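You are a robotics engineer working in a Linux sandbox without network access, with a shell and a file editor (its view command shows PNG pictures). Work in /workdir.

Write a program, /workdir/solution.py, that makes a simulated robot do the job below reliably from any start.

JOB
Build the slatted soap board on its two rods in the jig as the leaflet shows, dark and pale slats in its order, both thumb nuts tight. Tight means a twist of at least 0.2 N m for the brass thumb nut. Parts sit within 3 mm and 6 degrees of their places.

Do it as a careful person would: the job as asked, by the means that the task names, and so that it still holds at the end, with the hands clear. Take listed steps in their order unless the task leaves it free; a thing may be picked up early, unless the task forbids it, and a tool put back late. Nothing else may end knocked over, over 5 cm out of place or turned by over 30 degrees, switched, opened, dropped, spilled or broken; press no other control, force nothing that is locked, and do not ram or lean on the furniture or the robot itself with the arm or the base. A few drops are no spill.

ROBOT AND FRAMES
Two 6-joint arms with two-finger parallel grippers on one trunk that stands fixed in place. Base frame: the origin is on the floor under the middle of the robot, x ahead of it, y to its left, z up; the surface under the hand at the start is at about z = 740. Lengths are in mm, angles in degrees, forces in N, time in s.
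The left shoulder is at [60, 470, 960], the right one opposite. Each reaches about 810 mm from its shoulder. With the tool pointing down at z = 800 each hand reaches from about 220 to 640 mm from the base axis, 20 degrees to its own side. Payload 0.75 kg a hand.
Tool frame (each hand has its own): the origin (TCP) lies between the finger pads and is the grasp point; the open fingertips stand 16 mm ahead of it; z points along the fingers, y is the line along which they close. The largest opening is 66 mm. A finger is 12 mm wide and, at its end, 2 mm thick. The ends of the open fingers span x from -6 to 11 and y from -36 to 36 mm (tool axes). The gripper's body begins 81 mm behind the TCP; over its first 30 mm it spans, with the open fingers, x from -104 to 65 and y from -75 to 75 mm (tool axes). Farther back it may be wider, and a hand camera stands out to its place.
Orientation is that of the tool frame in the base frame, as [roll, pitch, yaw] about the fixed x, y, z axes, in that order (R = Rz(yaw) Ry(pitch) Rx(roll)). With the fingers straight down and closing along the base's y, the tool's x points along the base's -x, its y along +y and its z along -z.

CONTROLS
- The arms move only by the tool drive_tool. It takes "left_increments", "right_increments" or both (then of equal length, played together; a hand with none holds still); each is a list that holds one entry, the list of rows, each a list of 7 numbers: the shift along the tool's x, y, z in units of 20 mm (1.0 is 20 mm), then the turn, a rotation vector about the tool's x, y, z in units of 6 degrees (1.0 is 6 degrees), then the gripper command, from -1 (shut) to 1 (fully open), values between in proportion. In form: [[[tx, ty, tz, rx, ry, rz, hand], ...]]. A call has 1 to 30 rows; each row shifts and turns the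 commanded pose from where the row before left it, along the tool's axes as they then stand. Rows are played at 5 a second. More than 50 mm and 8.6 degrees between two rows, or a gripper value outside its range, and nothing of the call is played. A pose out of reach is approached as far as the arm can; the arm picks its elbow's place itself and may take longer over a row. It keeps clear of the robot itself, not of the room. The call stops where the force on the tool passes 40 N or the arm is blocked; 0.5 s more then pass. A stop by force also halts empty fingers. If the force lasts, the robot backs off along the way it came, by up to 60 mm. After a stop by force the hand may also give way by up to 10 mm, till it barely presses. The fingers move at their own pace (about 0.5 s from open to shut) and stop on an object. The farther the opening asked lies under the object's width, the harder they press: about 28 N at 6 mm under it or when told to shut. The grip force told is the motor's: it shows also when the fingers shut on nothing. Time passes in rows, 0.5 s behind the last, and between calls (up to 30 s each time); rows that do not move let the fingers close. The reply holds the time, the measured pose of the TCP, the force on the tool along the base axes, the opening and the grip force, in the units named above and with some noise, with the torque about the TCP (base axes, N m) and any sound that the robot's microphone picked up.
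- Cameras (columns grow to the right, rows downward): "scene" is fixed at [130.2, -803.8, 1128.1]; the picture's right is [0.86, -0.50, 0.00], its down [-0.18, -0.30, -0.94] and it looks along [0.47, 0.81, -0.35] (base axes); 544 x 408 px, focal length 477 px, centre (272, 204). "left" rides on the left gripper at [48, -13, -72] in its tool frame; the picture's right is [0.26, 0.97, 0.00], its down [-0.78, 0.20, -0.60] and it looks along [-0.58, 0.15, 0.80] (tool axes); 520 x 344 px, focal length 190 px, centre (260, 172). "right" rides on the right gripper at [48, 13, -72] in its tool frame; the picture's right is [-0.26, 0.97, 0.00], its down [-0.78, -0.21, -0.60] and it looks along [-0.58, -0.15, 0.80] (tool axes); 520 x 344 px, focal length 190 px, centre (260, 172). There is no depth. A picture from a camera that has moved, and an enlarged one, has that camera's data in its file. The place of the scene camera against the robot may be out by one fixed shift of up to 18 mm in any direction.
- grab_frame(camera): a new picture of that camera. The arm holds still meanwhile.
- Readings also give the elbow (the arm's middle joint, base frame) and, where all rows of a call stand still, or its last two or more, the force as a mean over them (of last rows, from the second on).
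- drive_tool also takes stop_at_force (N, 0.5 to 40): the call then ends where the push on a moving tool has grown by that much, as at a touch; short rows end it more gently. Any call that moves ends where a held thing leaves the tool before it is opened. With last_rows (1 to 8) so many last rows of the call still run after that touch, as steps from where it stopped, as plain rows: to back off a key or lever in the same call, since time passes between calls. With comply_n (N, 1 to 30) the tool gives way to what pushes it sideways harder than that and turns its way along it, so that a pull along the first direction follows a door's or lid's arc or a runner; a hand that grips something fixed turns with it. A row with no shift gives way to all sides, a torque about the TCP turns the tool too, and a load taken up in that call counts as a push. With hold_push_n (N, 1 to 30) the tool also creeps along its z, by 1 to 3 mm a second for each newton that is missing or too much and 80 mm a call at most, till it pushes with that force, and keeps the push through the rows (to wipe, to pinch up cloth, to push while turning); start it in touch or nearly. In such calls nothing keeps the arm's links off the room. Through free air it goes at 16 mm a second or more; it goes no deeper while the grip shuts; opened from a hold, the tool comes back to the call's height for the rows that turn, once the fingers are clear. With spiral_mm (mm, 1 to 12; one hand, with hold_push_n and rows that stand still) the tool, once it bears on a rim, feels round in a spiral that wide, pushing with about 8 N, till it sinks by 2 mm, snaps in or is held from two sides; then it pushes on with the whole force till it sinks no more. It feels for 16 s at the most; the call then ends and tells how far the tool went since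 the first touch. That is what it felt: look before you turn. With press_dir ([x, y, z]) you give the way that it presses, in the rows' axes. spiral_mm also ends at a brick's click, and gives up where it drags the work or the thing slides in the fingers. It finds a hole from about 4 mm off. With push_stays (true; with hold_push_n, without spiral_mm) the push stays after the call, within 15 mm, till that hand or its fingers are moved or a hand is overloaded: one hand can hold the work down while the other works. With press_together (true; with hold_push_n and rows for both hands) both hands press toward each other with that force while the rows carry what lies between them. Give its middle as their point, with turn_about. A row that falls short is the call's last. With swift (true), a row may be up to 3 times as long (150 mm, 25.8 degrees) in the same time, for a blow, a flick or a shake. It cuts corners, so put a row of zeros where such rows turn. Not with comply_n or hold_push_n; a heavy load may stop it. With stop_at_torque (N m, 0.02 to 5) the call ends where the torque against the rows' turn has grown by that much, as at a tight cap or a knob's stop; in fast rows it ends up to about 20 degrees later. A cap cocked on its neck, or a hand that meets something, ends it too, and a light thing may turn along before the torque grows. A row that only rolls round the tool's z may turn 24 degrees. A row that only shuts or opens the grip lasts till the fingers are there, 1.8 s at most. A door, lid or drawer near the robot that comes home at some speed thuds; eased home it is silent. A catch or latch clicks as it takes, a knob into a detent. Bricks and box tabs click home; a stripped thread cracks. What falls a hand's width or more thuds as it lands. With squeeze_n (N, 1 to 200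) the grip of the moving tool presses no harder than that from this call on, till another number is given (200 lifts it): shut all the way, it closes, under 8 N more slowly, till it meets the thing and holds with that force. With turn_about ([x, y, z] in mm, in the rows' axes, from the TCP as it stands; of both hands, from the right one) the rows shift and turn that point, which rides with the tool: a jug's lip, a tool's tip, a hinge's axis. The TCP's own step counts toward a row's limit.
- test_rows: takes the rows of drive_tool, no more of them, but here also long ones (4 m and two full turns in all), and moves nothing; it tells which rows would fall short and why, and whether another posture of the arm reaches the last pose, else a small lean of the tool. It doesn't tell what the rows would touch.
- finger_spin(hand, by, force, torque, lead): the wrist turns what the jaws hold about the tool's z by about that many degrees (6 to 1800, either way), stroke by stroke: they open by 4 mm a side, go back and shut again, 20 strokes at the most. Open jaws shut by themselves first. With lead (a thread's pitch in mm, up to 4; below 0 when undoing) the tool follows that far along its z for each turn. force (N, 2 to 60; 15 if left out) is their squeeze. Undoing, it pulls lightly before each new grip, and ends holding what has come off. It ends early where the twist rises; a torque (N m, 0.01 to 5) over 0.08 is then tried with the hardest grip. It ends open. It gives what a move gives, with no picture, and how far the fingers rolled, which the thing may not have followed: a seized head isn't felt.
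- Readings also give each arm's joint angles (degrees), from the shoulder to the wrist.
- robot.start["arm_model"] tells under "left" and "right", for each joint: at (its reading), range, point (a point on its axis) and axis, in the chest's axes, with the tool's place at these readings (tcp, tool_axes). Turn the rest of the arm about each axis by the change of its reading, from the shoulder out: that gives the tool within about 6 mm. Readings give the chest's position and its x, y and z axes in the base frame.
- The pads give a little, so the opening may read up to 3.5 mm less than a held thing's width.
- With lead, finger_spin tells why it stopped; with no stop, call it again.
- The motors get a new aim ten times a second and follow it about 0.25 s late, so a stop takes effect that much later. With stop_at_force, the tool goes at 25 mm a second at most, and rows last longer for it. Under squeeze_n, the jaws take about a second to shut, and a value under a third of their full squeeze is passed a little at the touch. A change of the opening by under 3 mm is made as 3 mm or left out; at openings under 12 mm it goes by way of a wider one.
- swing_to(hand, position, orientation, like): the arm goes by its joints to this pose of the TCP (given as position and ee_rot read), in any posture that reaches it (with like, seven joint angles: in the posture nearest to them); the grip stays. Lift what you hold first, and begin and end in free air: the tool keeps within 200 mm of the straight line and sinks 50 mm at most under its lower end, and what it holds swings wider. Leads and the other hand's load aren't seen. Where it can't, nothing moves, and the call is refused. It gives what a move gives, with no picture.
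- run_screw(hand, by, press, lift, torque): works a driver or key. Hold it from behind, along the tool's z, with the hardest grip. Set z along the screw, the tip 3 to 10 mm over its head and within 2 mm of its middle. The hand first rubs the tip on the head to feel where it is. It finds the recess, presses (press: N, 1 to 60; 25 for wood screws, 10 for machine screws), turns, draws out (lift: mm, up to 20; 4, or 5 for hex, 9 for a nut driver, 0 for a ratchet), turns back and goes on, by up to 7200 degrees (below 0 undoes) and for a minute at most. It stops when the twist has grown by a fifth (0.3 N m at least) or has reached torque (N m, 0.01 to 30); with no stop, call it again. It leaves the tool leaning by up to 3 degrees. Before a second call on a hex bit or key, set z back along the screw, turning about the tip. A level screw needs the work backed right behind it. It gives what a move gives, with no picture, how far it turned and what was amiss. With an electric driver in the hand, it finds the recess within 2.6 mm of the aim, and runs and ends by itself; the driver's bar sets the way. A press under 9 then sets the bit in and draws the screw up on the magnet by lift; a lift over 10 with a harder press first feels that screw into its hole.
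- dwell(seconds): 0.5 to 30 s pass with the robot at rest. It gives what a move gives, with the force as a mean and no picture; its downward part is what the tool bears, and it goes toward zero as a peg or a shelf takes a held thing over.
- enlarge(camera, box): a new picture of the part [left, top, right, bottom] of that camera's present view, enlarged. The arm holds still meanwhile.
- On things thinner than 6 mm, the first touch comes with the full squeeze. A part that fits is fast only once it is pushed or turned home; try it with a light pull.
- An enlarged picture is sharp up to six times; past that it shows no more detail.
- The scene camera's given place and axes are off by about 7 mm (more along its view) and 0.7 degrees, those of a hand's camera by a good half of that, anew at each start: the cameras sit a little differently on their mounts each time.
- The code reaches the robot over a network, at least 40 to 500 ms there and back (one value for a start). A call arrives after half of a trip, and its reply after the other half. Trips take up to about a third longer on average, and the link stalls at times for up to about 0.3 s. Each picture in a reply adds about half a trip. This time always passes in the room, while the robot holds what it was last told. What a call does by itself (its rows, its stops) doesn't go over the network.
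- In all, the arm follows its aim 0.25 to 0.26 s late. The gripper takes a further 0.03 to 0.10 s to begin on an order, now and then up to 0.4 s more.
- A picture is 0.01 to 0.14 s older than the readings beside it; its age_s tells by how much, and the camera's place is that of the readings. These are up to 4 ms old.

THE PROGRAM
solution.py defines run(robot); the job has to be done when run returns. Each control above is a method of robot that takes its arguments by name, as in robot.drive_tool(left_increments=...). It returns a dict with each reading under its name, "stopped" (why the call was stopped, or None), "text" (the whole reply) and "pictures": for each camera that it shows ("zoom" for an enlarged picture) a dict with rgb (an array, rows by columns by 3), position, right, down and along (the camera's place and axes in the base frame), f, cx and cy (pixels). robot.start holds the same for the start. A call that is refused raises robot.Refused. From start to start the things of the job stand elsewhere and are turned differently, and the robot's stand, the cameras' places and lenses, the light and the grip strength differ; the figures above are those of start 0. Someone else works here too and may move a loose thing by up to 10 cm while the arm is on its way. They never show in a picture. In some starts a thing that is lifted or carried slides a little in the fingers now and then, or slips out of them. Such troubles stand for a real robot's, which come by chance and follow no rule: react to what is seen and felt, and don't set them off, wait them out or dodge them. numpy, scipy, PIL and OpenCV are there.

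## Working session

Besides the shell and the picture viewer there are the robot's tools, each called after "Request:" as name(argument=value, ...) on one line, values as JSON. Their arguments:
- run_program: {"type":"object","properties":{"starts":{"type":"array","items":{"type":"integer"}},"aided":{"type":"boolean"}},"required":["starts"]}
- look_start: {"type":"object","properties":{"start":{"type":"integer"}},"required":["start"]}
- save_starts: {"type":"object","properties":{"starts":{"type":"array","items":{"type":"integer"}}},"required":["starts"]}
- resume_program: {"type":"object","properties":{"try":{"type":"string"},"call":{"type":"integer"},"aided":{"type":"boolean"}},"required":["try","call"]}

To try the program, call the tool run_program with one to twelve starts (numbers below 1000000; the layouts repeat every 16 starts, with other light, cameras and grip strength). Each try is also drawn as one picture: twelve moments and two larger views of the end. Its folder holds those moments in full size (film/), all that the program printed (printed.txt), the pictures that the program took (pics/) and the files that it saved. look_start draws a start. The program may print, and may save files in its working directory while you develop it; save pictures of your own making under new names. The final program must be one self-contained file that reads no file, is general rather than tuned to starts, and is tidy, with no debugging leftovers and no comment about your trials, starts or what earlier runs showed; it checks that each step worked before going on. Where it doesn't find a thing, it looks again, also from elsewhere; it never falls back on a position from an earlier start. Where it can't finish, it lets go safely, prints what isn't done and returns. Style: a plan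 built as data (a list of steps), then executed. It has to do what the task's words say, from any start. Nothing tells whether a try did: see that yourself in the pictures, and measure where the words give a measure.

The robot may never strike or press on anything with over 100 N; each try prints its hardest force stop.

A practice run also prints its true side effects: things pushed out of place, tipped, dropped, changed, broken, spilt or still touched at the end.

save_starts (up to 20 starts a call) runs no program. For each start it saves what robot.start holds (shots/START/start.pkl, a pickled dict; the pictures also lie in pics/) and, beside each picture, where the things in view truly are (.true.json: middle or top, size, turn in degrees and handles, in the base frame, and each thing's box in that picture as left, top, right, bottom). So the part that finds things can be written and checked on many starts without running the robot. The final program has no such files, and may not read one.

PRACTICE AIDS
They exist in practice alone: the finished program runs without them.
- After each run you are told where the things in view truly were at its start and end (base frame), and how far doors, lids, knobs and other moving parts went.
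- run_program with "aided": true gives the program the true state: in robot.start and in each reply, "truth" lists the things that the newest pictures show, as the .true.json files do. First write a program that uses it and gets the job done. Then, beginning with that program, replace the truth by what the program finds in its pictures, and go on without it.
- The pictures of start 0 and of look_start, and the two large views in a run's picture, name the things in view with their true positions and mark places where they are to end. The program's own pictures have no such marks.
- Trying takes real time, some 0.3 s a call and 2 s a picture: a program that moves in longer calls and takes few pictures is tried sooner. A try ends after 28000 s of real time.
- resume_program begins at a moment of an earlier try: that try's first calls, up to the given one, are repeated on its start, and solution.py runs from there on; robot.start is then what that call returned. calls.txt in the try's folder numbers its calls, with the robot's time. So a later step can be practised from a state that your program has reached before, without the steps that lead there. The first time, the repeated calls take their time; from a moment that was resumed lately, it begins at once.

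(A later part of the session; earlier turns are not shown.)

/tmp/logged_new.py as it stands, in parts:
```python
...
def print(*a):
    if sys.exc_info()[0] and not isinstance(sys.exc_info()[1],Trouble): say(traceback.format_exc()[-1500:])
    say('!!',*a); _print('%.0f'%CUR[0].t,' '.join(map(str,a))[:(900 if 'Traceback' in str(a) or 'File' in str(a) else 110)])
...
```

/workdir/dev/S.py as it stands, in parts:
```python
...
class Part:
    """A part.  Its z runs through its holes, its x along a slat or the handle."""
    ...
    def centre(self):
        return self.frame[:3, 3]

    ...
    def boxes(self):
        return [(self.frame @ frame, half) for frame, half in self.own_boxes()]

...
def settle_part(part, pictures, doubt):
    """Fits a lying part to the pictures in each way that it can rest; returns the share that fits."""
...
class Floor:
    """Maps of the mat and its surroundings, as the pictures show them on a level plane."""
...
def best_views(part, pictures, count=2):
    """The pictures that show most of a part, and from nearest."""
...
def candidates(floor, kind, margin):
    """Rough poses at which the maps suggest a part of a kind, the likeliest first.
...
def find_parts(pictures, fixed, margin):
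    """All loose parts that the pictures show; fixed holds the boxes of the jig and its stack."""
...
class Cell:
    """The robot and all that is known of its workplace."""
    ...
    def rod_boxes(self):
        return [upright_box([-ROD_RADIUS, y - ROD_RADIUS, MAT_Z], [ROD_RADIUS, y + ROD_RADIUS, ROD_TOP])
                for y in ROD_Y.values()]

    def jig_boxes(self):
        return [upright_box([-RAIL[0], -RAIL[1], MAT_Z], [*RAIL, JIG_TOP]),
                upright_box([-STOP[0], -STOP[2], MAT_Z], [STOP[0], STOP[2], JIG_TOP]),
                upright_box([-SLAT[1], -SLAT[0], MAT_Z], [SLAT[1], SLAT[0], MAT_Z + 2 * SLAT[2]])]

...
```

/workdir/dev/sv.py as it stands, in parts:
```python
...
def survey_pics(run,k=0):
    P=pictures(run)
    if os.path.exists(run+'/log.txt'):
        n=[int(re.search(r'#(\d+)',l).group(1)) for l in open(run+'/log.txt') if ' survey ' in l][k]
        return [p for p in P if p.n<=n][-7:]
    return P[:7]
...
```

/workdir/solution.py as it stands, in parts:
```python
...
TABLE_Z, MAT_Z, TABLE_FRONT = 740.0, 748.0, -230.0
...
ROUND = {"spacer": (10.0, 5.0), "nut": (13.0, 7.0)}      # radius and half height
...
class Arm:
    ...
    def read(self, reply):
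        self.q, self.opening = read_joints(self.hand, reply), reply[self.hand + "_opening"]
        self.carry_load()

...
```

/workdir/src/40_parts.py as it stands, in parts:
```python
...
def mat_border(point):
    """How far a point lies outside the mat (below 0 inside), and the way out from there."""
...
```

```bash
cd /workdir; diff -u /tmp/solution_029.py solution.py | head -n 420
```

```text
--- /tmp/solution_029.py	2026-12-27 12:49:13.065886174 +0000
+++ solution.py	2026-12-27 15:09:31.717808002 +0000
@@ -26,7 +26,8 @@
 SLAT = np.array([130.0, 12.0, 9.0])     # half sizes
 HOLE_AT, HOLE_RADIUS = 95.0, 3.85
 ROUND = {"spacer": (10.0, 5.0), "nut": (13.0, 7.0)}      # radius and half height
-NUT_FACE, NUT_COLLAR = 12.55, 4.0       # radius of a nut's flat top, height of its collar
+NUT_FACE, NUT_BORE = 12.55, 4.2         # radii of a nut's flat top and of the mouth of its bore
+NUT_COLLAR = (7.7, 4.0)                 # radius and height
 PITCH = 1.0
 HANDLE_HALF_WIDTH, HANDLE_THICK = 9.0, 3.0
 HANDLE_LINE = np.array([[-107, 3], [-56, 3], [-40.5, 31], [40.5, 31], [56, 3], [107, 3]])
@@ -688,6 +689,23 @@
     return np.vstack(rows)
 
 
+def nut_edges(eye, close):
+    """The rings on a nut's top or underside in a close view of that; else its outline."""
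+    radius, half = ROUND["nut"]
+    neck = NUT_COLLAR[1] - half
+    if close and unit(eye)[2] > 0.4:
+        return edge_ring(half * Z, NUT_FACE, NOT_TEAL, ANY, 60)
+    head, collar, rows = (radius - 0.4, neck, half), (NUT_COLLAR[0], -half, neck), []
+    underside = close and unit(eye)[2] < -0.4
+    for shown, (reach, low, high) in ((head, collar), (collar, head)):
+        edges = cylinder_edges(*shown, eye, *((NOT_TEAL, ANY) if underside else (WOOD, NOT_WOOD)))
+        x, y, z = (edges[:, :3] + unit(eye - edges[:, :3]) * np.arange(-30, 31)[:, None, None]).T
+        rows.append(edges[~np.any((np.hypot(x, y) < reach) & (z > low - 0.1) & (z < high + 0.1), axis=1)])
+    if underside:
+        rows += [edge_ring(-half * Z, ring, NOT_TEAL, ANY, 24) for ring in (NUT_COLLAR[0], NUT_BORE)]
+    return np.vstack(rows)
+
+
 def handle_edges(eye):
     """Outline of the handle, its holes and, seen from above its middle, the ends of its bar."""
     rows, (foot, low), (bar, high) = [], HANDLE_LINE[-1], HANDLE_LINE[3]
@@ -725,6 +743,10 @@
     def width(self):
         return 2 * (SLAT[2] if self.edgewise else HALF_WIDTH[self.kind])
 
+    @property
+    def upturned(self):
+        return self.kind == "nut" and self.frame[2, 2] < -0.7
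+
     def own_holes(self):
         """The lower ends of the holes, in the part's own frame."""
         places = [0.0] if self.kind in ROUND else [-HOLE_AT, HOLE_AT]
@@ -739,10 +761,7 @@
         if self.kind == "spacer":
             return spacer_edges(eye, close)
         if self.kind == "nut":
-            radius, half = ROUND["nut"]
-            if close and abs(unit(eye)[2]) > 0.4:
-                return edge_ring(half * np.sign(eye[2]) * Z, NUT_FACE, NOT_TEAL, ANY, 60)
-            return cylinder_edges(radius - 0.4, NUT_COLLAR - half, half, eye, WOOD, NOT_WOOD)
+            return nut_edges(eye, close)
         if self.kind == "slat":
             rows = [box_outline(-SLAT, SLAT, eye, WARM, ANY, (2, 3), 3, 4, False),
                     box_outline(-SLAT, SLAT, eye, WARM, ANY, (0, 1), 2, 1.5, False)]
@@ -868,10 +887,12 @@
 
 
 def tumbled_poses(part, doubt):
-    """Ways to rest after a fall: a spacer on its side, a slat on its side or across something."""
-    if part.kind == "spacer" and mat_border(part.centre)[0] < 0:
-        return [(pose([*part.centre[:2], MAT_Z + ROUND["spacer"][0]], spin(2, heading) @ spin(1, 90)),
-                 [doubt] * 3 + [12.0, 1.0, 0.1]) for heading in range(0, 180, 30)]
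+    """Ways to rest after a fall: a round part on its rim, a slat on its side or across something."""
+    if part.kind in ROUND:
+        level = MAT_Z if mat_border(part.centre)[0] < 0 else TABLE_Z
+        return [(pose([*part.centre[:2], level + ROUND[part.kind][0]], spin(2, heading) @ spin(1, 90)),
+                 [doubt] * 3 + [12.0, 1.0, 0.1])
+                for heading in range(0, 360 if part.kind == "nut" else 180, 30)]
     if part.kind == "slat":
         flat = resting_poses(part, doubt)[0][0]
         edgewise = flat @ pose((SLAT[1] - SLAT[2]) * Z, spin(0, 90))
@@ -881,10 +902,27 @@
     return []
 
 
+def upturned_pose(nut, pictures, doubt):
+    """The pose of a nut upside down, if the last picture is close and shows its bore's sharp rim; else None."""
+    picture = pictures[-1]
+    if picture.f < 2 * np.linalg.norm(picture.local(nut.centre)):
+        return None
+    over = Part(nut.kind, resting_poses(nut, doubt)[0][0] @ pose(rotation=spin(0, 180)))
+    frame, _ = fit_part(over, pictures, np.diag([doubt, doubt, 0.7, 1.0, 1.0, 0.1]) ** 2)
+    rings = [edge_ring(UNDERSIDE["nut"] * Z, NUT_BORE + out, ANY, ANY, 24)[:, :3] for out in (-0.8, 0.8, 2.4)]
+    colours = picture.sample(picture.project(carry(frame, np.array(rings))))
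+    across, beside = np.linalg.norm(np.diff(colours, axis=0), axis=-1)
+    return frame if np.median(across - 2 * beside) > 20 else None
+
+
 def settle_part(part, pictures, doubt):
     """Fits a lying part to the pictures in each way that it can rest; returns the share that fits."""
-    fits = []
-    for poses, odds in ((resting_poses(part, doubt), 0.0), (tumbled_poses(part, doubt), 0.12)):
+    upturned = upturned_pose(part, pictures, doubt) if part.kind == "nut" else None
+    if upturned is not None:
+        part.frame = upturned
+        return 1.0
+    fits, tumble_odds = [], 0.06 if part.kind == "nut" else 0.12
+    for poses, odds in ((resting_poses(part, doubt), 0.0), (tumbled_poses(part, doubt), tumble_odds)):
         if max((share for share, _ in fits), default=0.0) > 0.8:
             break
         for k, (frame, spread) in enumerate(poses):
@@ -1032,6 +1070,7 @@
         self.cell, self.hand, self.calibration = cell, hand, cell.calibration
         self.q, self.opening, self.asked_opening = np.zeros(6), OPEN, OPEN
         self.command, self.aimed = None, None   # the commanded joints, where known, and tool pose
+        self.guessed = False                    # whether these are a guess only
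         self.load, self.grip = None, None       # the held part and its pose in the tool's frame
         self.band = np.column_stack([np.zeros(6), self.FRICTION])
         self.band_cover = np.tile(np.diag([0.2, 0.15]) ** 2, (6, 1, 1))
@@ -1076,7 +1115,15 @@
                                like=np.insert(command * JOINT_SIGN[self.hand], 2, 0.0).tolist())
         if reply["stopped"] or np.abs(self.q - q).max() > 15:
             raise Trouble(f"the {self.hand} arm did not take its posture")
-        self.command, self.aimed = command, tool
+        self.command, self.aimed, self.guessed = command, tool, False
+
+    def anchor(self):
+        """Makes the command known again; too near the robot itself that is refused, and it is guessed."""
+        guess = (self.q, forward(self.hand, self.q)) if self.command is None else (self.command, self.aimed)
+        try:
+            self.swing(self.q)
+        except Trouble:
+            (self.command, self.aimed), self.guessed = guess, True
 
     def row_to(self, tool):
         """The row of drive_tool that leads the command to a tool pose, as finely as the robot takes it."""
@@ -1125,8 +1172,8 @@
 
     def steer(self, postures):
         """Commands that lead through postures, and the senses in which the joints last move."""
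-        if self.command is None:
-            self.swing(self.q)
+        if self.command is None or self.guessed:
+            self.anchor()
         turning, way, commands = self.q, np.zeros(6), []
         for q in postures:
             way = np.where(np.abs(q - turning) > 0.04, np.sign(q - turning), way)
@@ -1339,7 +1386,7 @@
         try:
             reply = getattr(self.robot, name)(**arguments)
         except self.robot.Refused as refusal:
-            for arm in self.arms.values():
+            for arm in self.arms.values() if name == "drive_tool" else ():
                 arm.command = None
             raise Trouble(f"{name} was refused: {refusal}") from refusal
         if "left_position" in reply:
@@ -1633,16 +1680,22 @@
                             for drop in drops]), np.repeat(drops, len(turned)) / 20)
 
 
-def resting_courses(kind, spot):
-    """Rows of poses that put a part down on the mat; a round one or a slat may lean, for it falls flat."""
-    if kind in ROUND:
+def resting_courses(part, spot):
+    """Rows of poses that put a part down on the mat; a round one or a slat may lean, for it falls flat.
+
+    A nut that is upside down gets only about as far as its rim in one go.
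+    """
+    kind, drop = part.kind, 0.0
+    if part.upturned:
+        heading, lean, drop = combinations(range(0, 360, 15), np.r_[-100:-59:10, 60:101:10], (0, 10, 20))
+    elif kind in ROUND:
         heading, lean = combinations(range(0, 360, 15), range(-40, 41, 10))
     else:
         heading, lean = combinations((0, 180), (0, -42, 42) if kind == "slat" else [0])
     rise = (HALF_WIDTH[kind] * np.abs(np.sin(np.radians(lean)))
-            + UNDERSIDE[kind] * (1 - np.cos(np.radians(lean))) + 2)
+            + UNDERSIDE[kind] * (1 - np.abs(np.cos(np.radians(lean)))) + 2 + drop)
     low = shifted(spot @ pose(rotation=spin(2, heading) @ spin(int(kind in ROUND), lean)), rise[:, None] * Z)
-    return np.stack([shifted(low, HOVER * Z), low], 1), (lean / 25) ** 2
+    return np.stack([shifted(low, HOVER * Z), low], 1), (lean / 25) ** 2 + drop / 3
 
 
 @dataclass
@@ -1701,6 +1754,8 @@
     if part.edgewise:
         styles = np.concatenate([pose(rotation=spin(0, roll)) @ shifted(styles, 7 * Z) for roll in (-90, 90)])
         costs = np.tile(costs, 2)
+    if part.upturned:
+        styles = pose(2 * Z, spin(0, 180)) @ styles
     frames, styles, costs, tools = reachable_grasps(arm, part.frame @ symmetries(part.kind), styles, costs)
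     boxes = cell.obstacles(arm, [part], alone=True)
     wide, _, _ = grasp_gaps(arm.hand, tools, part.width + 14, boxes, 0.5, 12)
@@ -1770,7 +1825,7 @@
 
 def plan_threading(cell, part, seat):
     """A way to take a part straight to its seat, or None."""
-    if part.edgewise:
+    if part.edgewise or part.upturned:
         return None
     return best_move(cell, part, grasp_options(cell, part), threading_courses(part.kind, seat))
 
@@ -1850,7 +1905,7 @@
     later.stack, later.loose = stack or cell.stack, [other for other in cell.loose if other is not part]
     options = grasp_options(cell, part)
     for spot in free_spots(cell, part)[:8]:
-        move = best_move(cell, part, options, resting_courses(part.kind, spot.frame))
+        move = best_move(cell, part, options, resting_courses(part, spot.frame))
         onward = move and plan_threading(later, spot, seat)
         if onward and onward.handy:
             return move
@@ -1861,7 +1916,7 @@
     """A way to lay down what an arm holds, or None."""
     boxes = cell.obstacles(arm, alone=True)
     for spot in free_spots(cell, arm.load):
-        courses, costs = resting_courses(spot.kind, spot.frame)
+        courses, costs = resting_courses(arm.load, spot.frame)
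         best = cell.choose(arm, courses @ inverse(arm.grip), costs, spot.width + 8, boxes, 0.0)
         if best:
             return Move(arm, arm.load, arm.load.frame, inverse(arm.grip), arm.opening, arm.q,
@@ -1872,7 +1927,7 @@
 # ---------------------------------------------------------------------------------------------
 # Taking, threading and letting go
 
-SUNK = {"spacer": 3.5, "nut": -0.7, "slat": 3.5, "handle": 4.5}     # under the tip, for a hole that is on
+SUNK = {"spacer": 3.5, "nut": -1.6, "slat": 3.5, "handle": 4.5}     # under the tip, for a hole that is on
 TOO_HIGH = {"spacer": 7.0, "nut": 3.0, "slat": 4.0, "handle": 4.5}  # over its seat, as seen along the rod
 CAUGHT = 1.2                    # how far under the tip a nut's thread takes
 TAPS = ((0, 0), (0, 0), (0, 1.3), (0, -1.3), (1.3, 0), (-1.3, 0))
@@ -2044,25 +2099,29 @@
                    - carry(frame, holes.mean(0)))
 
 
-def is_on(part, hole):
-    """Whether a hole of the load has gone over the tip of its rod."""
+def is_on(part, hole, repeated=False):
+    """Whether a hole of the load has gone over the tip of its rod.
+
+    A nut sinks too little to tell by that, so it has to sit squarely, unless it has stopped at the
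+    tip repeatedly: it then takes the rod along.
+    """
     holes = part.holes()
     miss, higher = holes[hole] - tip_under(holes[hole]), holes[hole, 2] - holes[:, 2].min()
-    play = 1.8 if part.kind == "nut" else 4.0
-    return miss[2] < -SUNK[part.kind] and np.hypot(miss[0], miss[1]) < play and higher < 4.5
+    sunk, play = (-0.7, 1.8) if part.kind == "nut" and not repeated else (SUNK[part.kind], 4.0)
+    return miss[2] < -sunk and np.hypot(miss[0], miss[1]) < play and higher < 4.5
 
 
 def enter(cell, move, watchers, hole, over, under):
     """Sets one hole of the load over its rod's tip and lowers it, until it goes on."""
     arm, part, entry = move.arm, move.part, move.course[0]
     alone = hole == watchers[0][1]
-    for aside in TAPS:
+    for count, aside in enumerate(TAPS):
         aside = entry[:3, :2] @ aside * (part.kind != "nut")
         high, low = (shifted(with_holes_at(part, entry, heights), aside) for heights in (over, under))
         arm.settle(high @ inverse(arm.grip), carry(arm.grip, part.own_holes()[hole]), 1.0, free=alone)
         arm.put(low, 8.0, free=False)
         watch(cell, arm, watchers)
-        if is_on(part, hole):
+        if is_on(part, hole, count >= 2):
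             return
         rise = ROD_TOP + over[hole] - part.holes()[hole, 2]
         arm.put(shifted(part.frame, rise * Z) if alone else high, free=False)
@@ -2312,6 +2371,8 @@
     if move:
         take(cell, move)
         shift(cell, move)
+        if part.kind == "nut" and part.frame[2, 2] < 0.7:
+            raise Reconsider("the nut does not stand upright yet")
     return bool(move)
 
 
```

View /workdir/runs/034_start6/film.png

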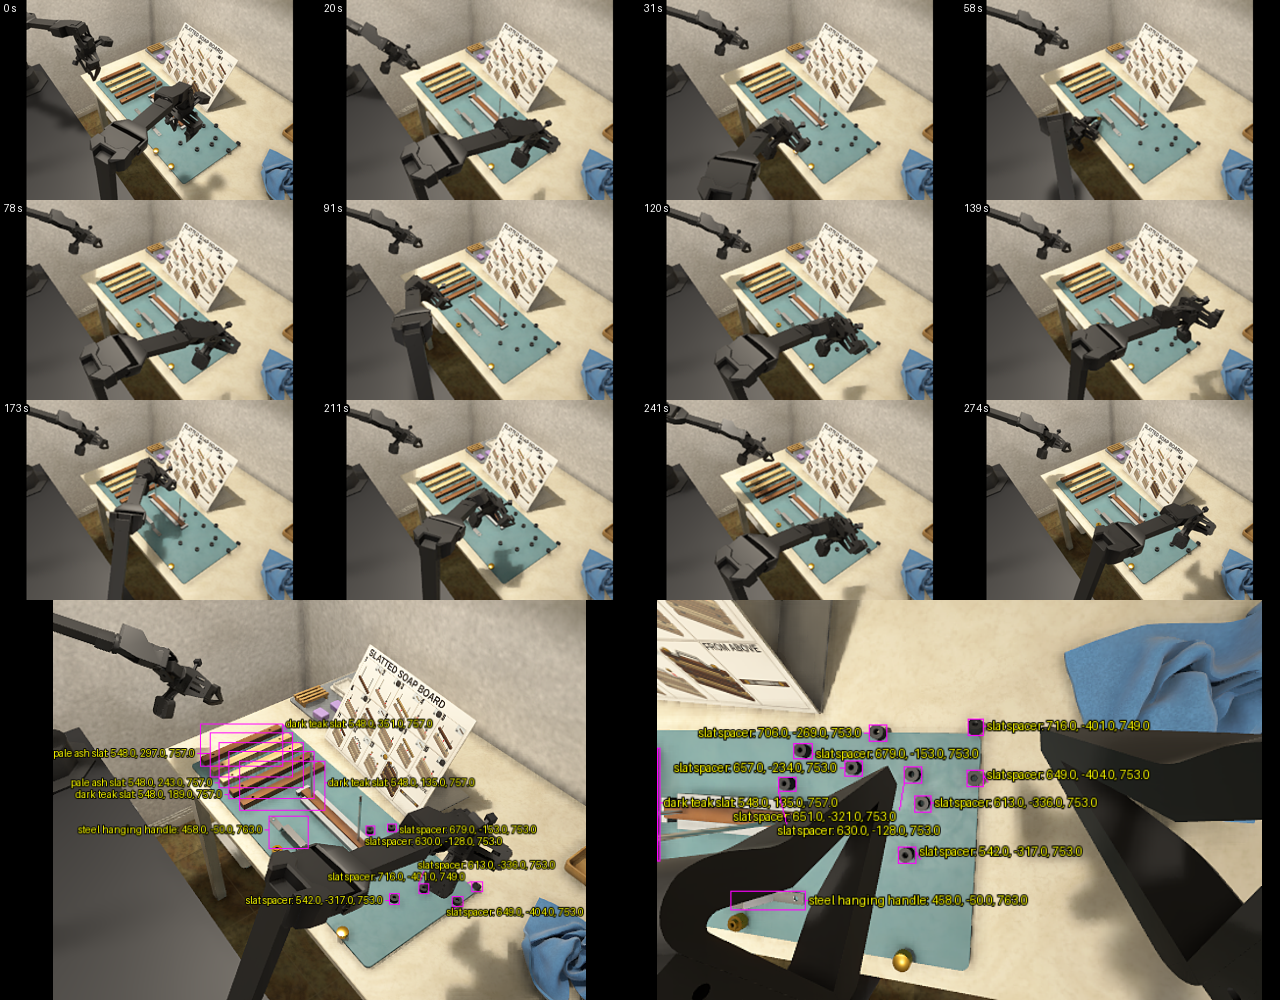

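```bash
cd /workdir/dev; cp -r /workdir/src /tmp/src_034; python3 - <<'E'
p='/workdir/src/40_parts.py'
s=open(p).read()
a='''    if part.kind in ROUND:
        level = MAT_Z if mat_border(part.centre)[0] < 0 else TABLE_Z
'''
b='''    on_mat = mat_border(part.centre)[0] < 0
    if part.kind == "nut" or (part.kind == "spacer" and on_mat):
        level = MAT_Z if on_mat else TABLE_Z
'''
assert s.count(a)==1
open(p,'w').write(s.replace(a,b))
E
python3 mk.py; python3 -m py_compile /workdir/solution.py && echo ok; cat inj2.py | head -n 70; echo; cut -c1-220 /workdir/runs/034_start6/log.txt | tail -n 50; ls /workdir/dev
```

```text
ok

def job(R):
    c=Cell(R)
    try: inject(R,c)
    except Missing: inject(R,c)
def inject(R,c):
    c.survey()
    nuts=sorted([p for p in c.loose if p.kind=='nut'],key=lambda p:-p.frame[2,2])
    h=int(abs(R.start['left_position'][0])*10)%4; lean=90 if h==0 else 140
    for nut in nuts:
        for _ in range(2):
            mv=None; opts=grasp_options(c,nut)
            for spot in free_spots(c,nut)[:5]:
                hd,ln,dr=combinations(range(0,360,15),(-lean,lean),(0,10,20,30,45,60,80))
                low=shifted(spot.frame@pose(rotation=spin(2,hd)@spin(1,ln)),(9+dr)[:,None]*Z)
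                mv=best_move(c,nut,opts,(np.stack([shifted(low,30*Z),low],1),dr/3))
                if mv: break
            if not mv: break
            try: take(c,mv); break
            except Reconsider: mv=None
        if mv: break
    arm=mv.arm
    c.travel(arm,arm.joints(mv.course[0]@inverse(arm.grip),mv.arrival),lead=arm.slide(35*Z)); arm.put(mv.course[-1],free=False)
    with suppress(Trouble): let_go(arm)
    print('INJECTED',lean,mv.course[-1][:3,3].round()); c.unsure=True
    others=[p.centre.copy() for p in nuts if p is not nut]
    sv=Cell.survey
    def survey(self):
        sv(self)
        for p in self.loose:
            p.out_of_way=True
            if p.kind=='nut':
                if any(np.linalg.norm(p.centre-o)<15 for o in others): p.shade='x'
                else: print('nut',p.centre.round(),p.frame[:3,2].round(1))
    Cell.survey=survey
    step=steps_for(assembly()[-2])[0]; step.attempts=5
    print('RESULT',_co(c,step))

13 #4   swing left [ -40.   18.   86. -105.   10.  -54.] [ -40.   18.   87. -108.  -10.  -53.]
27 #14   swing right [ 25.  -0. 118.  72.  10. 118.] [ 26.  -1. 119.  75. -10. 116.]
37 #21 survey [5, 1, 2, 10] [('sld', -30, 401, 757), ('slp', -30, 293, 757), ('slp', -30, 347, 757), ('sld', -30, 239, 757), ('sld', -30, 185, 757), ('ha', -120, -1, 749), ('nu', -182, -269, 754), ('nu', -188, -167, 755)
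37 #21 take nut right [-188. -167.  755.] tilt -66 cost 3.5
48 #24   close fit nut 0.89 [-188.6 -167.9  754.4] lean 0
51 #25   settle 1 [-0.9  0.5 -0.6]
52 #26   held 25.1 [-0.4 -0.6 -0.6]
63 #30 !! INJECTED 140 [-160.    5.  764.]
67 #32   swing right [ 22.  17. 111.  36. -10. 156.] [ 21.  15. 111.  36.  10. 154.]
81 #41   swing right [ 11.   4. 109.  72.  10. 119.] [ 12.   4. 108.  75. -10. 117.]
105 #54 survey [5, 1, 1, 10] [('sld', -30, 402, 758), ('slp', -30, 347, 757), ('slp', -30, 293, 757), ('sld', -30, 239, 757), ('sld', -30, 185, 757), ('ha', -120, 0, 749), ('nu', -182, -269, 754), ('sp', -74, -198, 753),
105 #54 !! put a thumb nut on the right rod: no nut is to be had
139 #70   swing right [  4.  12. 100.  80. -10.  98.] [  2.  11. 101.  77.  10. 100.]
146 #75 survey [5, 1, 1, 10] [('sld', -30, 401, 757), ('slp', -30, 347, 757), ('slp', -30, 293, 757), ('sld', -30, 239, 757), ('sld', -30, 185, 757), ('ha', -120, 0, 748), ('nu', -182, -269, 754), ('sp', 127, -218, 754),
146 #75 !! put a thumb nut on the right rod: no nut is to be had
164 #84   swing right [ 25.  -1. 119.  73.  10. 117.] [ 26.  -1. 119.  75. -10. 116.]
182 #92   swing right [  7.  13.  98.  72. -10. 108.] [  6.  12.  99.  71.  10. 108.]
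189 #97 survey [5, 1, 1, 10] [('sld', -30, 401, 757), ('slp', -30, 293, 757), ('slp', -30, 347, 757), ('sld', -30, 239, 757), ('sld', -30, 185, 757), ('ha', -120, 0, 748), ('nu', -182, -269, 754), ('sp', -74, -197, 753),
189 #97 !! put a thumb nut on the right rod: no nut is to be had
207 #104   swing right [ 16.  20.  90.  83.  10. 107.] [ 17.  20.  90.  84. -10. 107.]
230 #117 survey [5, 1, 1, 10] [('sld', -30, 401, 757), ('slp', -30, 347, 757), ('slp', -30, 293, 757), ('sld', -30, 239, 757), ('sld', -29, 185, 757), ('ha', -120, 0, 748), ('nu', -182, -269, 754), ('sp', -74, -197, 753)
230 #117 !! put a thumb nut on the right rod: no nut is to be had
267 #133   swing right [  3.  12. 100.  79. -10. 100.] [  2.  11. 101.  77.  10. 101.]
273 #138 survey [5, 1, 1, 11] [('sld', -30, 401, 757), ('slp', -30, 347, 757), ('slp', -30, 293, 757), ('sld', -30, 239, 757), ('sld', -30, 185, 757), ('ha', -120, 1, 749), ('nu', -182, -269, 754), ('sp', 128, -218, 754)
273 #138 !! put a thumb nut on the right rod: no nut is to be had
273 #138 !! RESULT False
D5.pkl
S.py
band.py
base0.py
calls.py
cmdlog.py
col.py
cs.py
drift.py
dry.py
dry2.py
e1.py
e2.py
e3.py
e4.py
e5.py
e6.py
ed.py
ef.py
ef2.py
f2.py
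f3.py
f4.py
fake.py
feas.py
fing.py
fit5.pkl
full.py
g.py
inj.py
inj2.py
kf.py
kin0.py
lib0.py
logrobot.py
m.png
m1.png
m2.png
mk.py
nutx.py
ov.py
p1.py
p2.py
p3.py
p4.py
p5.py
p6.py
p7.py
pics.py
q1.py
q2.py
q3.py
rd.py
res.py
rf.py
rp.py
short.py
st.py
sv.py
sz.py
t1.py
t2.py
t3.py
t4.py
t5.py
t6.py
t7.py
t8.py
t9.py
t_blk.py
t_blk2.py
t_bore.py
t_cj.py
t_close.py
t_cov.py
t_far.py
t_hit.py
t_hole.py
t_ln.py
t_nz.py
t_old.py
t_park.py
t_pu.py
t_reg.py
t_rim.py
t_st.py
t_sv7.py
t_time.py
t_up.py
t_wide.py
tcal.py
tdet.py
top.py
tq.py
u.py
v.py
vf.py
```

```bash
cd /workdir; grep -n "def survey" -A48 solution.py; grep -n "def find_parts" -B2 -A60 solution.py | head -n 150; grep -n "^def " solution.py | sed -n 45,85p; head -c 1500 /tmp/bash_jobs.$UID/*/cmd 2>/dev/null | tail -n 5
```

```text
1612:    def survey(self):
1613-        """Lists the loose parts anew: those on the mat and, if some are lacking, those around it too."""
1614-        fixed = self.jig_boxes() + self.rod_boxes() + self.stack_boxes()
1615-        self.surveys += 1
1616-        pictures = self.look_from("left", SURVEY["left"]) + self.look_from("right", SURVEY["right"])
1617-        self.loose, self.unsure = find_parts(pictures, fixed, 38), False
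1618-        if self.lacks_parts():
1619-            with suppress(Trouble):
1620-                pictures += self.look_from("right", OUTSKIRTS)
1621-            self.loose = find_parts(pictures, fixed, 120)
1622-
1623-
1624-# ---------------------------------------------------------------------------------------------
1625-# Planning how a part is taken and where it goes
1626-
1627-HOVER, ENTRY = 30.0, 7.0        # heights over a lying part and over the tip of a rod
1628-CANT = 12.0                     # sideways lean of a hand that has to keep off a rod
1629-NUT_RISES = (3.0, 4.5, 2.0)     # by which turning fingers keep higher, off the handle; one after the other
1630-FINGER_GAP = {"spacer": 1.3, "nut": 3.5, "slat": 2.0, "handle": 21.0}   # over the part's underside
1631-
1632-
1633-def symmetries(kind, step=15, flips=True):
1634-    """Turns that leave a part looking the same."""
1635-    turns = spin(2, np.arange(0, 360, step if kind in ROUND else 180))
1636-    if kind == "spacer" and flips:
1637-        turns = np.concatenate([turns, spin(0, 180) @ turns])
1638-    return pose(rotation=turns)
1639-
1640-
1641-def grasp_styles(kind, rises=(0, 2.5), outs=(0,)):
1642-    """Poses of the tool in a part's frame, and how much each of them is disliked.
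1643-
1644-    A round part may be taken higher up, and farther out than its middle.
1645-    """
1646-    if kind in ROUND:
1647-        tilt, rise, out = combinations(range(-78, 79, 4), rises, outs)
1648-        along = 4.4 * np.sin(np.radians(tilt)) + out * np.sign(tilt)
1649-        cost = np.minimum(((tilt - 38) / 14) ** 2, 1.5 + np.abs(np.abs(tilt) - 38) / 15) + rise + out / 3
1650-    elif kind == "slat":
1651-        tilt, along = combinations(range(-56, 57, 4), (-116, -108, -100, -50, 0))
1652-        rise, cost = 0.0, ((tilt - 36) / 25) ** 2 + np.abs(along + 108) / 25
1653-    else:
1654-        tilt, along = combinations(range(-56, 57, 4), (-18, 0, 18))
1655-        rise, cost = 0.0, ((tilt - 32) / 25) ** 2 + np.abs(along - np.sign(tilt) * 6) / 40
1656-    height = UNDERSIDE[kind] + FINGER_GAP[kind] + rise + 4.75 * np.abs(np.sin(np.radians(tilt)))
1657-    return pose(np.column_stack([along, 0 * along, height]), leaning(0, tilt)) @ pose(-PINCH), cost
1658-
1659-
1660-def drawn_back(tool, distance=HOVER):
1034-
1035-
1036:def find_parts(pictures, fixed, margin):
1037-    """All loose parts that the pictures show; fixed holds the boxes of the jig and its stack."""
1038-    parts = []
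1039-    for kind in ("slat", "handle", "nut", "spacer"):
1040-        floor = Floor(pictures, fixed + [box for part in parts for box in part.boxes()])
1041-        for frame in candidates(floor, kind, margin):
1042-            part = Part(kind, frame)
1043-            views = best_views(part, pictures)
1044-            share = settle_part(part, views, 2.5 if kind in ROUND else 5.0)
1045-            if (share > (0.48 if kind in ROUND and mat_border(part.centre)[0] < 40 else 0.55)
1046-                    and all(np.linalg.norm(part.centre - other.centre) > 14 for other in parts)):
1047-                part.shade = slat_shade(part, views) if kind == "slat" else ""
1048-                part.faint = kind == "spacer" and share < 0.65
1049-                parts.append(part)
1050-            floor.explain(part.boxes())
1051-    return parts
1052-
1053-
1054-# ---------------------------------------------------------------------------------------------
1055-# Moving an arm
1056-
1057-OPEN = 66.0
1058-PINCH = np.array([3.7, 0.0, 16.0])      # between the middles of the fingertips, tool frame
1059-BENT = 10.0                             # rows cannot steer a wrist that is straighter than this
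1060-
1061-
1062-class Arm:
1063-    """One arm.  Its joints stick within a band about their command, which every move allows for."""
1064-
1065-    SAG = np.array([0.0, 0.135, 0.18, 0.6, 0.0, 0.0])       # degrees for each N m
1066-    FRICTION = np.array([0.15, 0.3, 0.28, 0.17, 0.1, 0.12]) # half of the band
1067-    LOADED = np.array([0.0, 0.07, 0.0, 0.0, 0.0, 0.0])      # and its growth for each N m
1068-    SCATTER = np.array([0.05, 0.1, 0.12, 0.25, 0.2, 0.25])  # of where a joint comes to rest
1069-
1070-    def __init__(self, cell, hand):
1071-        self.cell, self.hand, self.calibration = cell, hand, cell.calibration
1072-        self.q, self.opening, self.asked_opening = np.zeros(6), OPEN, OPEN
1073-        self.command, self.aimed = None, None   # the commanded joints, where known, and tool pose
1074-        self.guessed = False                    # whether these are a guess only
1075-        self.load, self.grip = None, None       # the held part and its pose in the tool's frame
1076-        self.band = np.column_stack([np.zeros(6), self.FRICTION])
1077-        self.band_cover = np.tile(np.diag([0.2, 0.15]) ** 2, (6, 1, 1))
1078-
1079-    def read(self, reply):
1080-        self.q, self.opening = read_joints(self.hand, reply), reply[self.hand + "_opening"]
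1081-        self.carry_load()
1082-
1083-    def carry_load(self):
1084-        if self.load:
1085-            self.load.frame = self.tool() @ self.grip
1086-
1087-    def tool(self, q=None):
1088-        return self.calibration.tool(self.hand, self.q if q is None else q)
1089-
1090-    def joints(self, tool, like=None):
1091-        """Postures for tool poses, with the wrist bent like in a given one, else the handier way."""
1092-        return self.calibration.joints(self.hand, tool, self.q if like is None else like, like is not None)
1093-
1094-    def aim(self, q, way=0.0):
1095-        """The command that brings the joints to q when they move in the given senses."""
1096-        torque = gravity_torque(self.hand, q)
722:def box_corners(half):
805:def boxes_outline(picture, boxes, margin=0):
812:def fit_part(part, pictures, cover, tries=3):
828:def shows_holes(slat, pictures):
839:def find_tip(picture, near):
853:def mat_border(point):
862:def resting_poses(part, doubt):
889:def tumbled_poses(part, doubt):
906:def upturned_pose(nut, pictures, doubt):
919:def settle_part(part, pictures, doubt):
999:def best_views(part, pictures, count=2):
1009:def slat_shade(part, pictures):
1017:def candidates(floor, kind, margin):
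1036:def find_parts(pictures, fixed, margin):
1229:def drive(plans, **options):
1245:def follow(paths, pace, opening=None, free=True):
1268:def beads(a, b, radius, step):
1274:def hand_spheres(hand, opening):
1289:def part_spheres(part):
1300:def upright_box(low, high):
1304:def distances(points, radii, boxes, far=30.0):
1321:def effort(q):
1332:def arch(start, goal, lift):
1344:def kept_bent(path):
1352:def detours(start, goal, count=120):
1633:def symmetries(kind, step=15, flips=True):
1641:def grasp_styles(kind, rises=(0, 2.5), outs=(0,)):
1660:def drawn_back(tool, distance=HOVER):
1666:def stroke_courses(seat, strokes):
1673:def threading_courses(kind, seat):
1684:def resting_courses(part, spot):
1722:def rough_effort(arm, tools):
1728:def hand_gaps(hand, tools, opening, boxes):
1734:def reachable_grasps(arm, frames, styles, style_costs):
1743:def grasp_gaps(hand, tools, opening, boxes, beside, above):
1752:def roomy_grasps(cell, arm, part):
1770:def cramped_grasps(cell, arm, part, cant):
1783:def grasp_options(cell, part):
1800:def plan_move(cell, arm, part, options, courses, course_costs):
1821:def best_move(cell, part, options, courses):
1827:def plan_threading(cell, part, seat):
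```

```bash
cd /workdir/dev; cat t_reg.py; echo ----; cat t_sv7.py; echo ----; sed -n 935,1034p ../solution.py; head -n 12 dry.py
```

```text
from pics import *
import S,importlib.util,sys
sp=importlib.util.spec_from_file_location('old','/tmp/solution_029.py'); old=importlib.util.module_from_spec(sp); sys.modules['old']=old; sp.loader.exec_module(old)
for run in sys.argv[1:]:
    P=pictures('../runs/'+run)[:7]; fixed=Cell.jig_boxes(None)+Cell.rod_boxes(None)
    for p in P: p.blockers=fixed
    for margin in (120,):
        a,b=[[(p.kind,p.faint,p.centre.round(),p.frame[2,2]) for p in m.find_parts(P,fixed,margin)] for m in (old,S)]
        same=lambda x,y:x[:2]==y[:2] and np.linalg.norm(x[2]-y[2])<3 and abs(x[3]-y[3])<.1
        print(run,margin,len(a),len(b),'old only',[x for x in a if not any(same(x,y) for y in b)],'new only',[x for x in b if not any(same(x,y) for y in a)],flush=True)
----
from sv import *
run='../runs/'+sys.argv[1]
ims=[]
for k in map(int,sys.argv[2:]):
    P=survey_pics(run,k)
    for p in P[3:]: ims.append(show(p,points=[np.array([213,-322,735.])]))
u.montage(ims,4,'m.png')
----
    share, part.frame = max(fits, key=lambda fit: fit[0])
    if mat_border(part.centre)[0] < -6 and part.centre[2] + UNDERSIDE[part.kind] < MAT_Z - 1.5:
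        part.frame = resting_poses(part, doubt)[0][0]       # nothing lies sunk into the mat
    part.edgewise = part.kind == "slat" and abs(part.frame[2, 1]) > 0.7
    return share


class Floor:
    """Maps of the mat and its surroundings, as the pictures show them on a level plane."""

    CELL, BORDER, LEVEL = 2.0, 130.0, MAT_Z + 10.0

    def __init__(self, pictures, known):
        axes = [np.arange(low - self.BORDER, high + self.BORDER, self.CELL)
                for low, high in zip(MAT_LOW, MAT_HIGH)]
        self.grid = np.stack(np.meshgrid(*axes, indexing="ij"), -1)
        points = np.dstack([self.grid, np.full(self.grid.shape[:2], self.LEVEL)])
        self.views = []
        for picture in pictures:
            pixels, steep = picture.project(points), unit(picture.camera[:3, 3] - points)[..., 2]
            seen = picture.shows(pixels) & (picture.local(points)[..., 2] > 30) & (steep > 0.5)
            self.views.append((picture, pixels, colour_classes(picture.sample(pixels)),
                               (seen * steep ** 4).astype(np.float32)))
        self.explain(known)

    def explain(self, boxes):
        """Leaves what shows these boxes out of all later maps."""
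        for picture, pixels, _, weight in self.views:
            weight *= picture.sample(pixels, boxes_outline(picture, boxes, 1)) == 0

    def share(self, colour, margin):
        """How far each place up to a margin outside the mat shows a class of colours."""
        total = sum(classes[..., colour] * weight for _, _, classes, weight in self.views)
        inside = np.all((self.grid > MAT_LOW - margin) & (self.grid < MAT_HIGH + margin), -1)
        inside &= self.grid[..., 0] > TABLE_FRONT + 14
        return total * inside / (sum(view[3] for view in self.views) + np.float32(0.01))

    def best_strip(self, share, length, width):
        """Score and pose of the strip that best covers a colour and has none of it beside it."""
        small = cv2.resize(share, None, fx=0.5, fy=0.5, interpolation=cv2.INTER_AREA)
        size, best = int(np.hypot(*small.shape)), (0.0, None)
        cells, middle = np.array([length, width]) / (2 * self.CELL), np.array(small.shape) / 2 - 0.5
        for heading in np.arange(0, 180, 2.5):
            axes = spin(2, heading)
            place = np.column_stack([axes[:2, :2], middle - axes[:2, :2] @ [size / 2, size / 2]])
            turned = cv2.warpAffine(small, place[::-1], (size, size),
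                                    flags=cv2.INTER_LINEAR | cv2.WARP_INVERSE_MAP)
            inner, wider = (cv2.blur(turned, tuple(int(n) | 1 for n in cells + more))
                            for more in ((0, -1), (6, 7)))
            _, score, _, peak = cv2.minMaxLoc(1.5 * inner - wider)
            if score > best[0]:
                index = 2 * (place @ [*peak, 1]) + 0.5
                best = (score, pose([*(self.grid[0, 0] + self.CELL * index), MAT_Z], axes))
        return best

    def discs(self, share, radius):
        """Places where a disc covers a colour and has none of it around it, best first."""
        away = self.CELL * np.hypot(*np.mgrid[-11:12, -11:12])
        inner, ring = away < radius - 1.5, (away > radius + 5) & (away < radius + 10)
        score = cv2.filter2D(share, -1, (inner / inner.sum() - ring / ring.sum()).astype(np.float32))
        peaks = (score > 0.4) & (score >= cv2.dilate(score, np.ones((9, 9))))
        return self.grid[peaks][np.argsort(-score[peaks])]


def best_views(part, pictures, count=2):
    """The pictures that show most of a part, and from nearest."""
    def merit(picture):
        edges = edges_in(part.frame, part.own_edges(300 * Z))
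        return ((len(picture.visible(edges)) / len(edges)) ** 2 * picture.f
                / np.linalg.norm(part.centre - picture.camera[:3, 3]) ** 2)

    return sorted(pictures, key=merit, reverse=True)[:count]


def slat_shade(part, pictures):
    """Dark or pale, by the colour of the slat's top."""
    points = carry(part.frame, [[x, 0, 0] for x in range(-85, 86, 5)]) + SLAT[2] * Z
    colours = np.vstack([picture.sample(picture.project(points)[None])[0][
        picture.shows(picture.project(points))] for picture in pictures])
    return "dark" if np.median(chroma(colours)[0]) > 0.22 else "pale"


def candidates(floor, kind, margin):
    """Rough poses at which the maps suggest a part of a kind, the likeliest first.

    Round parts are sought up to a margin outside the mat.
    """
    if kind in ROUND:
        radius, half = ROUND[kind]
        for place in floor.discs(floor.share(WOOD if kind == "nut" else DULL, margin), radius):
            if np.any(place < CLUTTER):
                yield pose([*place, MAT_Z + half])
        return
    for _ in range(8 if kind == "slat" else 3):
        score, frame = (floor.best_strip(floor.share(NOT_TEAL, -6), 214, 18) if kind == "handle" else
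                        floor.best_strip(np.maximum(floor.share(WARM, -6), floor.share(WOOD, 100)), 260, 24))
        if score < 0.4:
            return
        yield frame

import sys,importlib.util,os,time
from fake import *
sp=importlib.util.spec_from_file_location('sol','/workdir/solution.py'); m=importlib.util.module_from_spec(sp); sys.modules['sol']=m; sp.loader.exec_module(m)
import ov,tcal
def true_parts(n):
    off=np.r_[np.add([528,-100],tcal.SHIFT[n%16]),0]; out=[]
    for t in ov.truth(n):
        k={'slat s':'spacer','brass ':'nut','steel ':'handle'}.get(t['name'][:6],'slat'); c=t['centre']-off-[0,0,15*(k=='handle')]
        if k in ROUND: o=mat_border(c)[1]; Rm=spin(2,np.degrees(np.arctan2(o[1],o[0])))@spin(1,t['tilt'])
        else: Rm=spin(2,t['yaw'])@spin(0,-t['tilt'])
        out.append(m.Part(k,pose(c,Rm),t['name'][:4] if k=='slat' else ''))
    return out
```

```bash
cd /workdir/dev; (for n in 0 6; do timeout 100 python3 dry.py $n > /tmp/dry_fin_$n.txt 2>&1 & done; wait) & 
cat > t_miss.py <<'E'
from sv import *
import S
run='../runs/034_start6'
fixed=Cell.jig_boxes(None)+Cell.rod_boxes(None)
for k in (1,2):
    P=survey_pics(run,k)
    for p in P: p.blockers=fixed
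    parts=[p for p in S.find_parts(P,fixed,120)]
    print([(p.kind,p.centre.round()) for p in parts if p.kind in('nut','handle')])
    known=fixed+[b for p in parts if p.kind in('slat','handle') for b in p.boxes()]
    fl=S.Floor(P,known)
    for fr in S.candidates(fl,'nut',120):
        part=S.Part('nut',fr); v=S.best_views(part,P)
        sh=S.settle_part(part,v,2.5); print(k,fr[:3,3],round(sh,2),part.centre.round(),part.frame[:3,2].round(1))
E
timeout 100 python3 t_miss.py; wait; tail -n 2 /tmp/dry_fin_*.txt
```

```text
[('handle', array([-120.,    0.,  749.])), ('nut', array([-182., -269.,  754.]))]
1 [-184. -270.  755.] 0.72 [-182. -269.  754.] [ 0. -0.  1.]
1 [-166.    4.  755.] 0.43 [-168.    3.  755.] [-0.  0.  1.]
[('handle', array([-120.,    0.,  748.])), ('nut', array([-182., -269.,  754.]))]
2 [-184. -270.  755.] 0.61 [-182. -269.  754.] [-0. -0.  1.]
2 [-166.    2.  755.] 0.48 [-168.    3.  755.] [-0.  0.  1.]
==> /tmp/dry_fin_0.txt <==
                                                                                                             ^^^^^
AttributeError: module 'sol' has no attribute '_tw'

==> /tmp/dry_fin_6.txt <==
                                                                                                             ^^^^^
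AttributeError: module 'sol' has no attribute '_tw'
```

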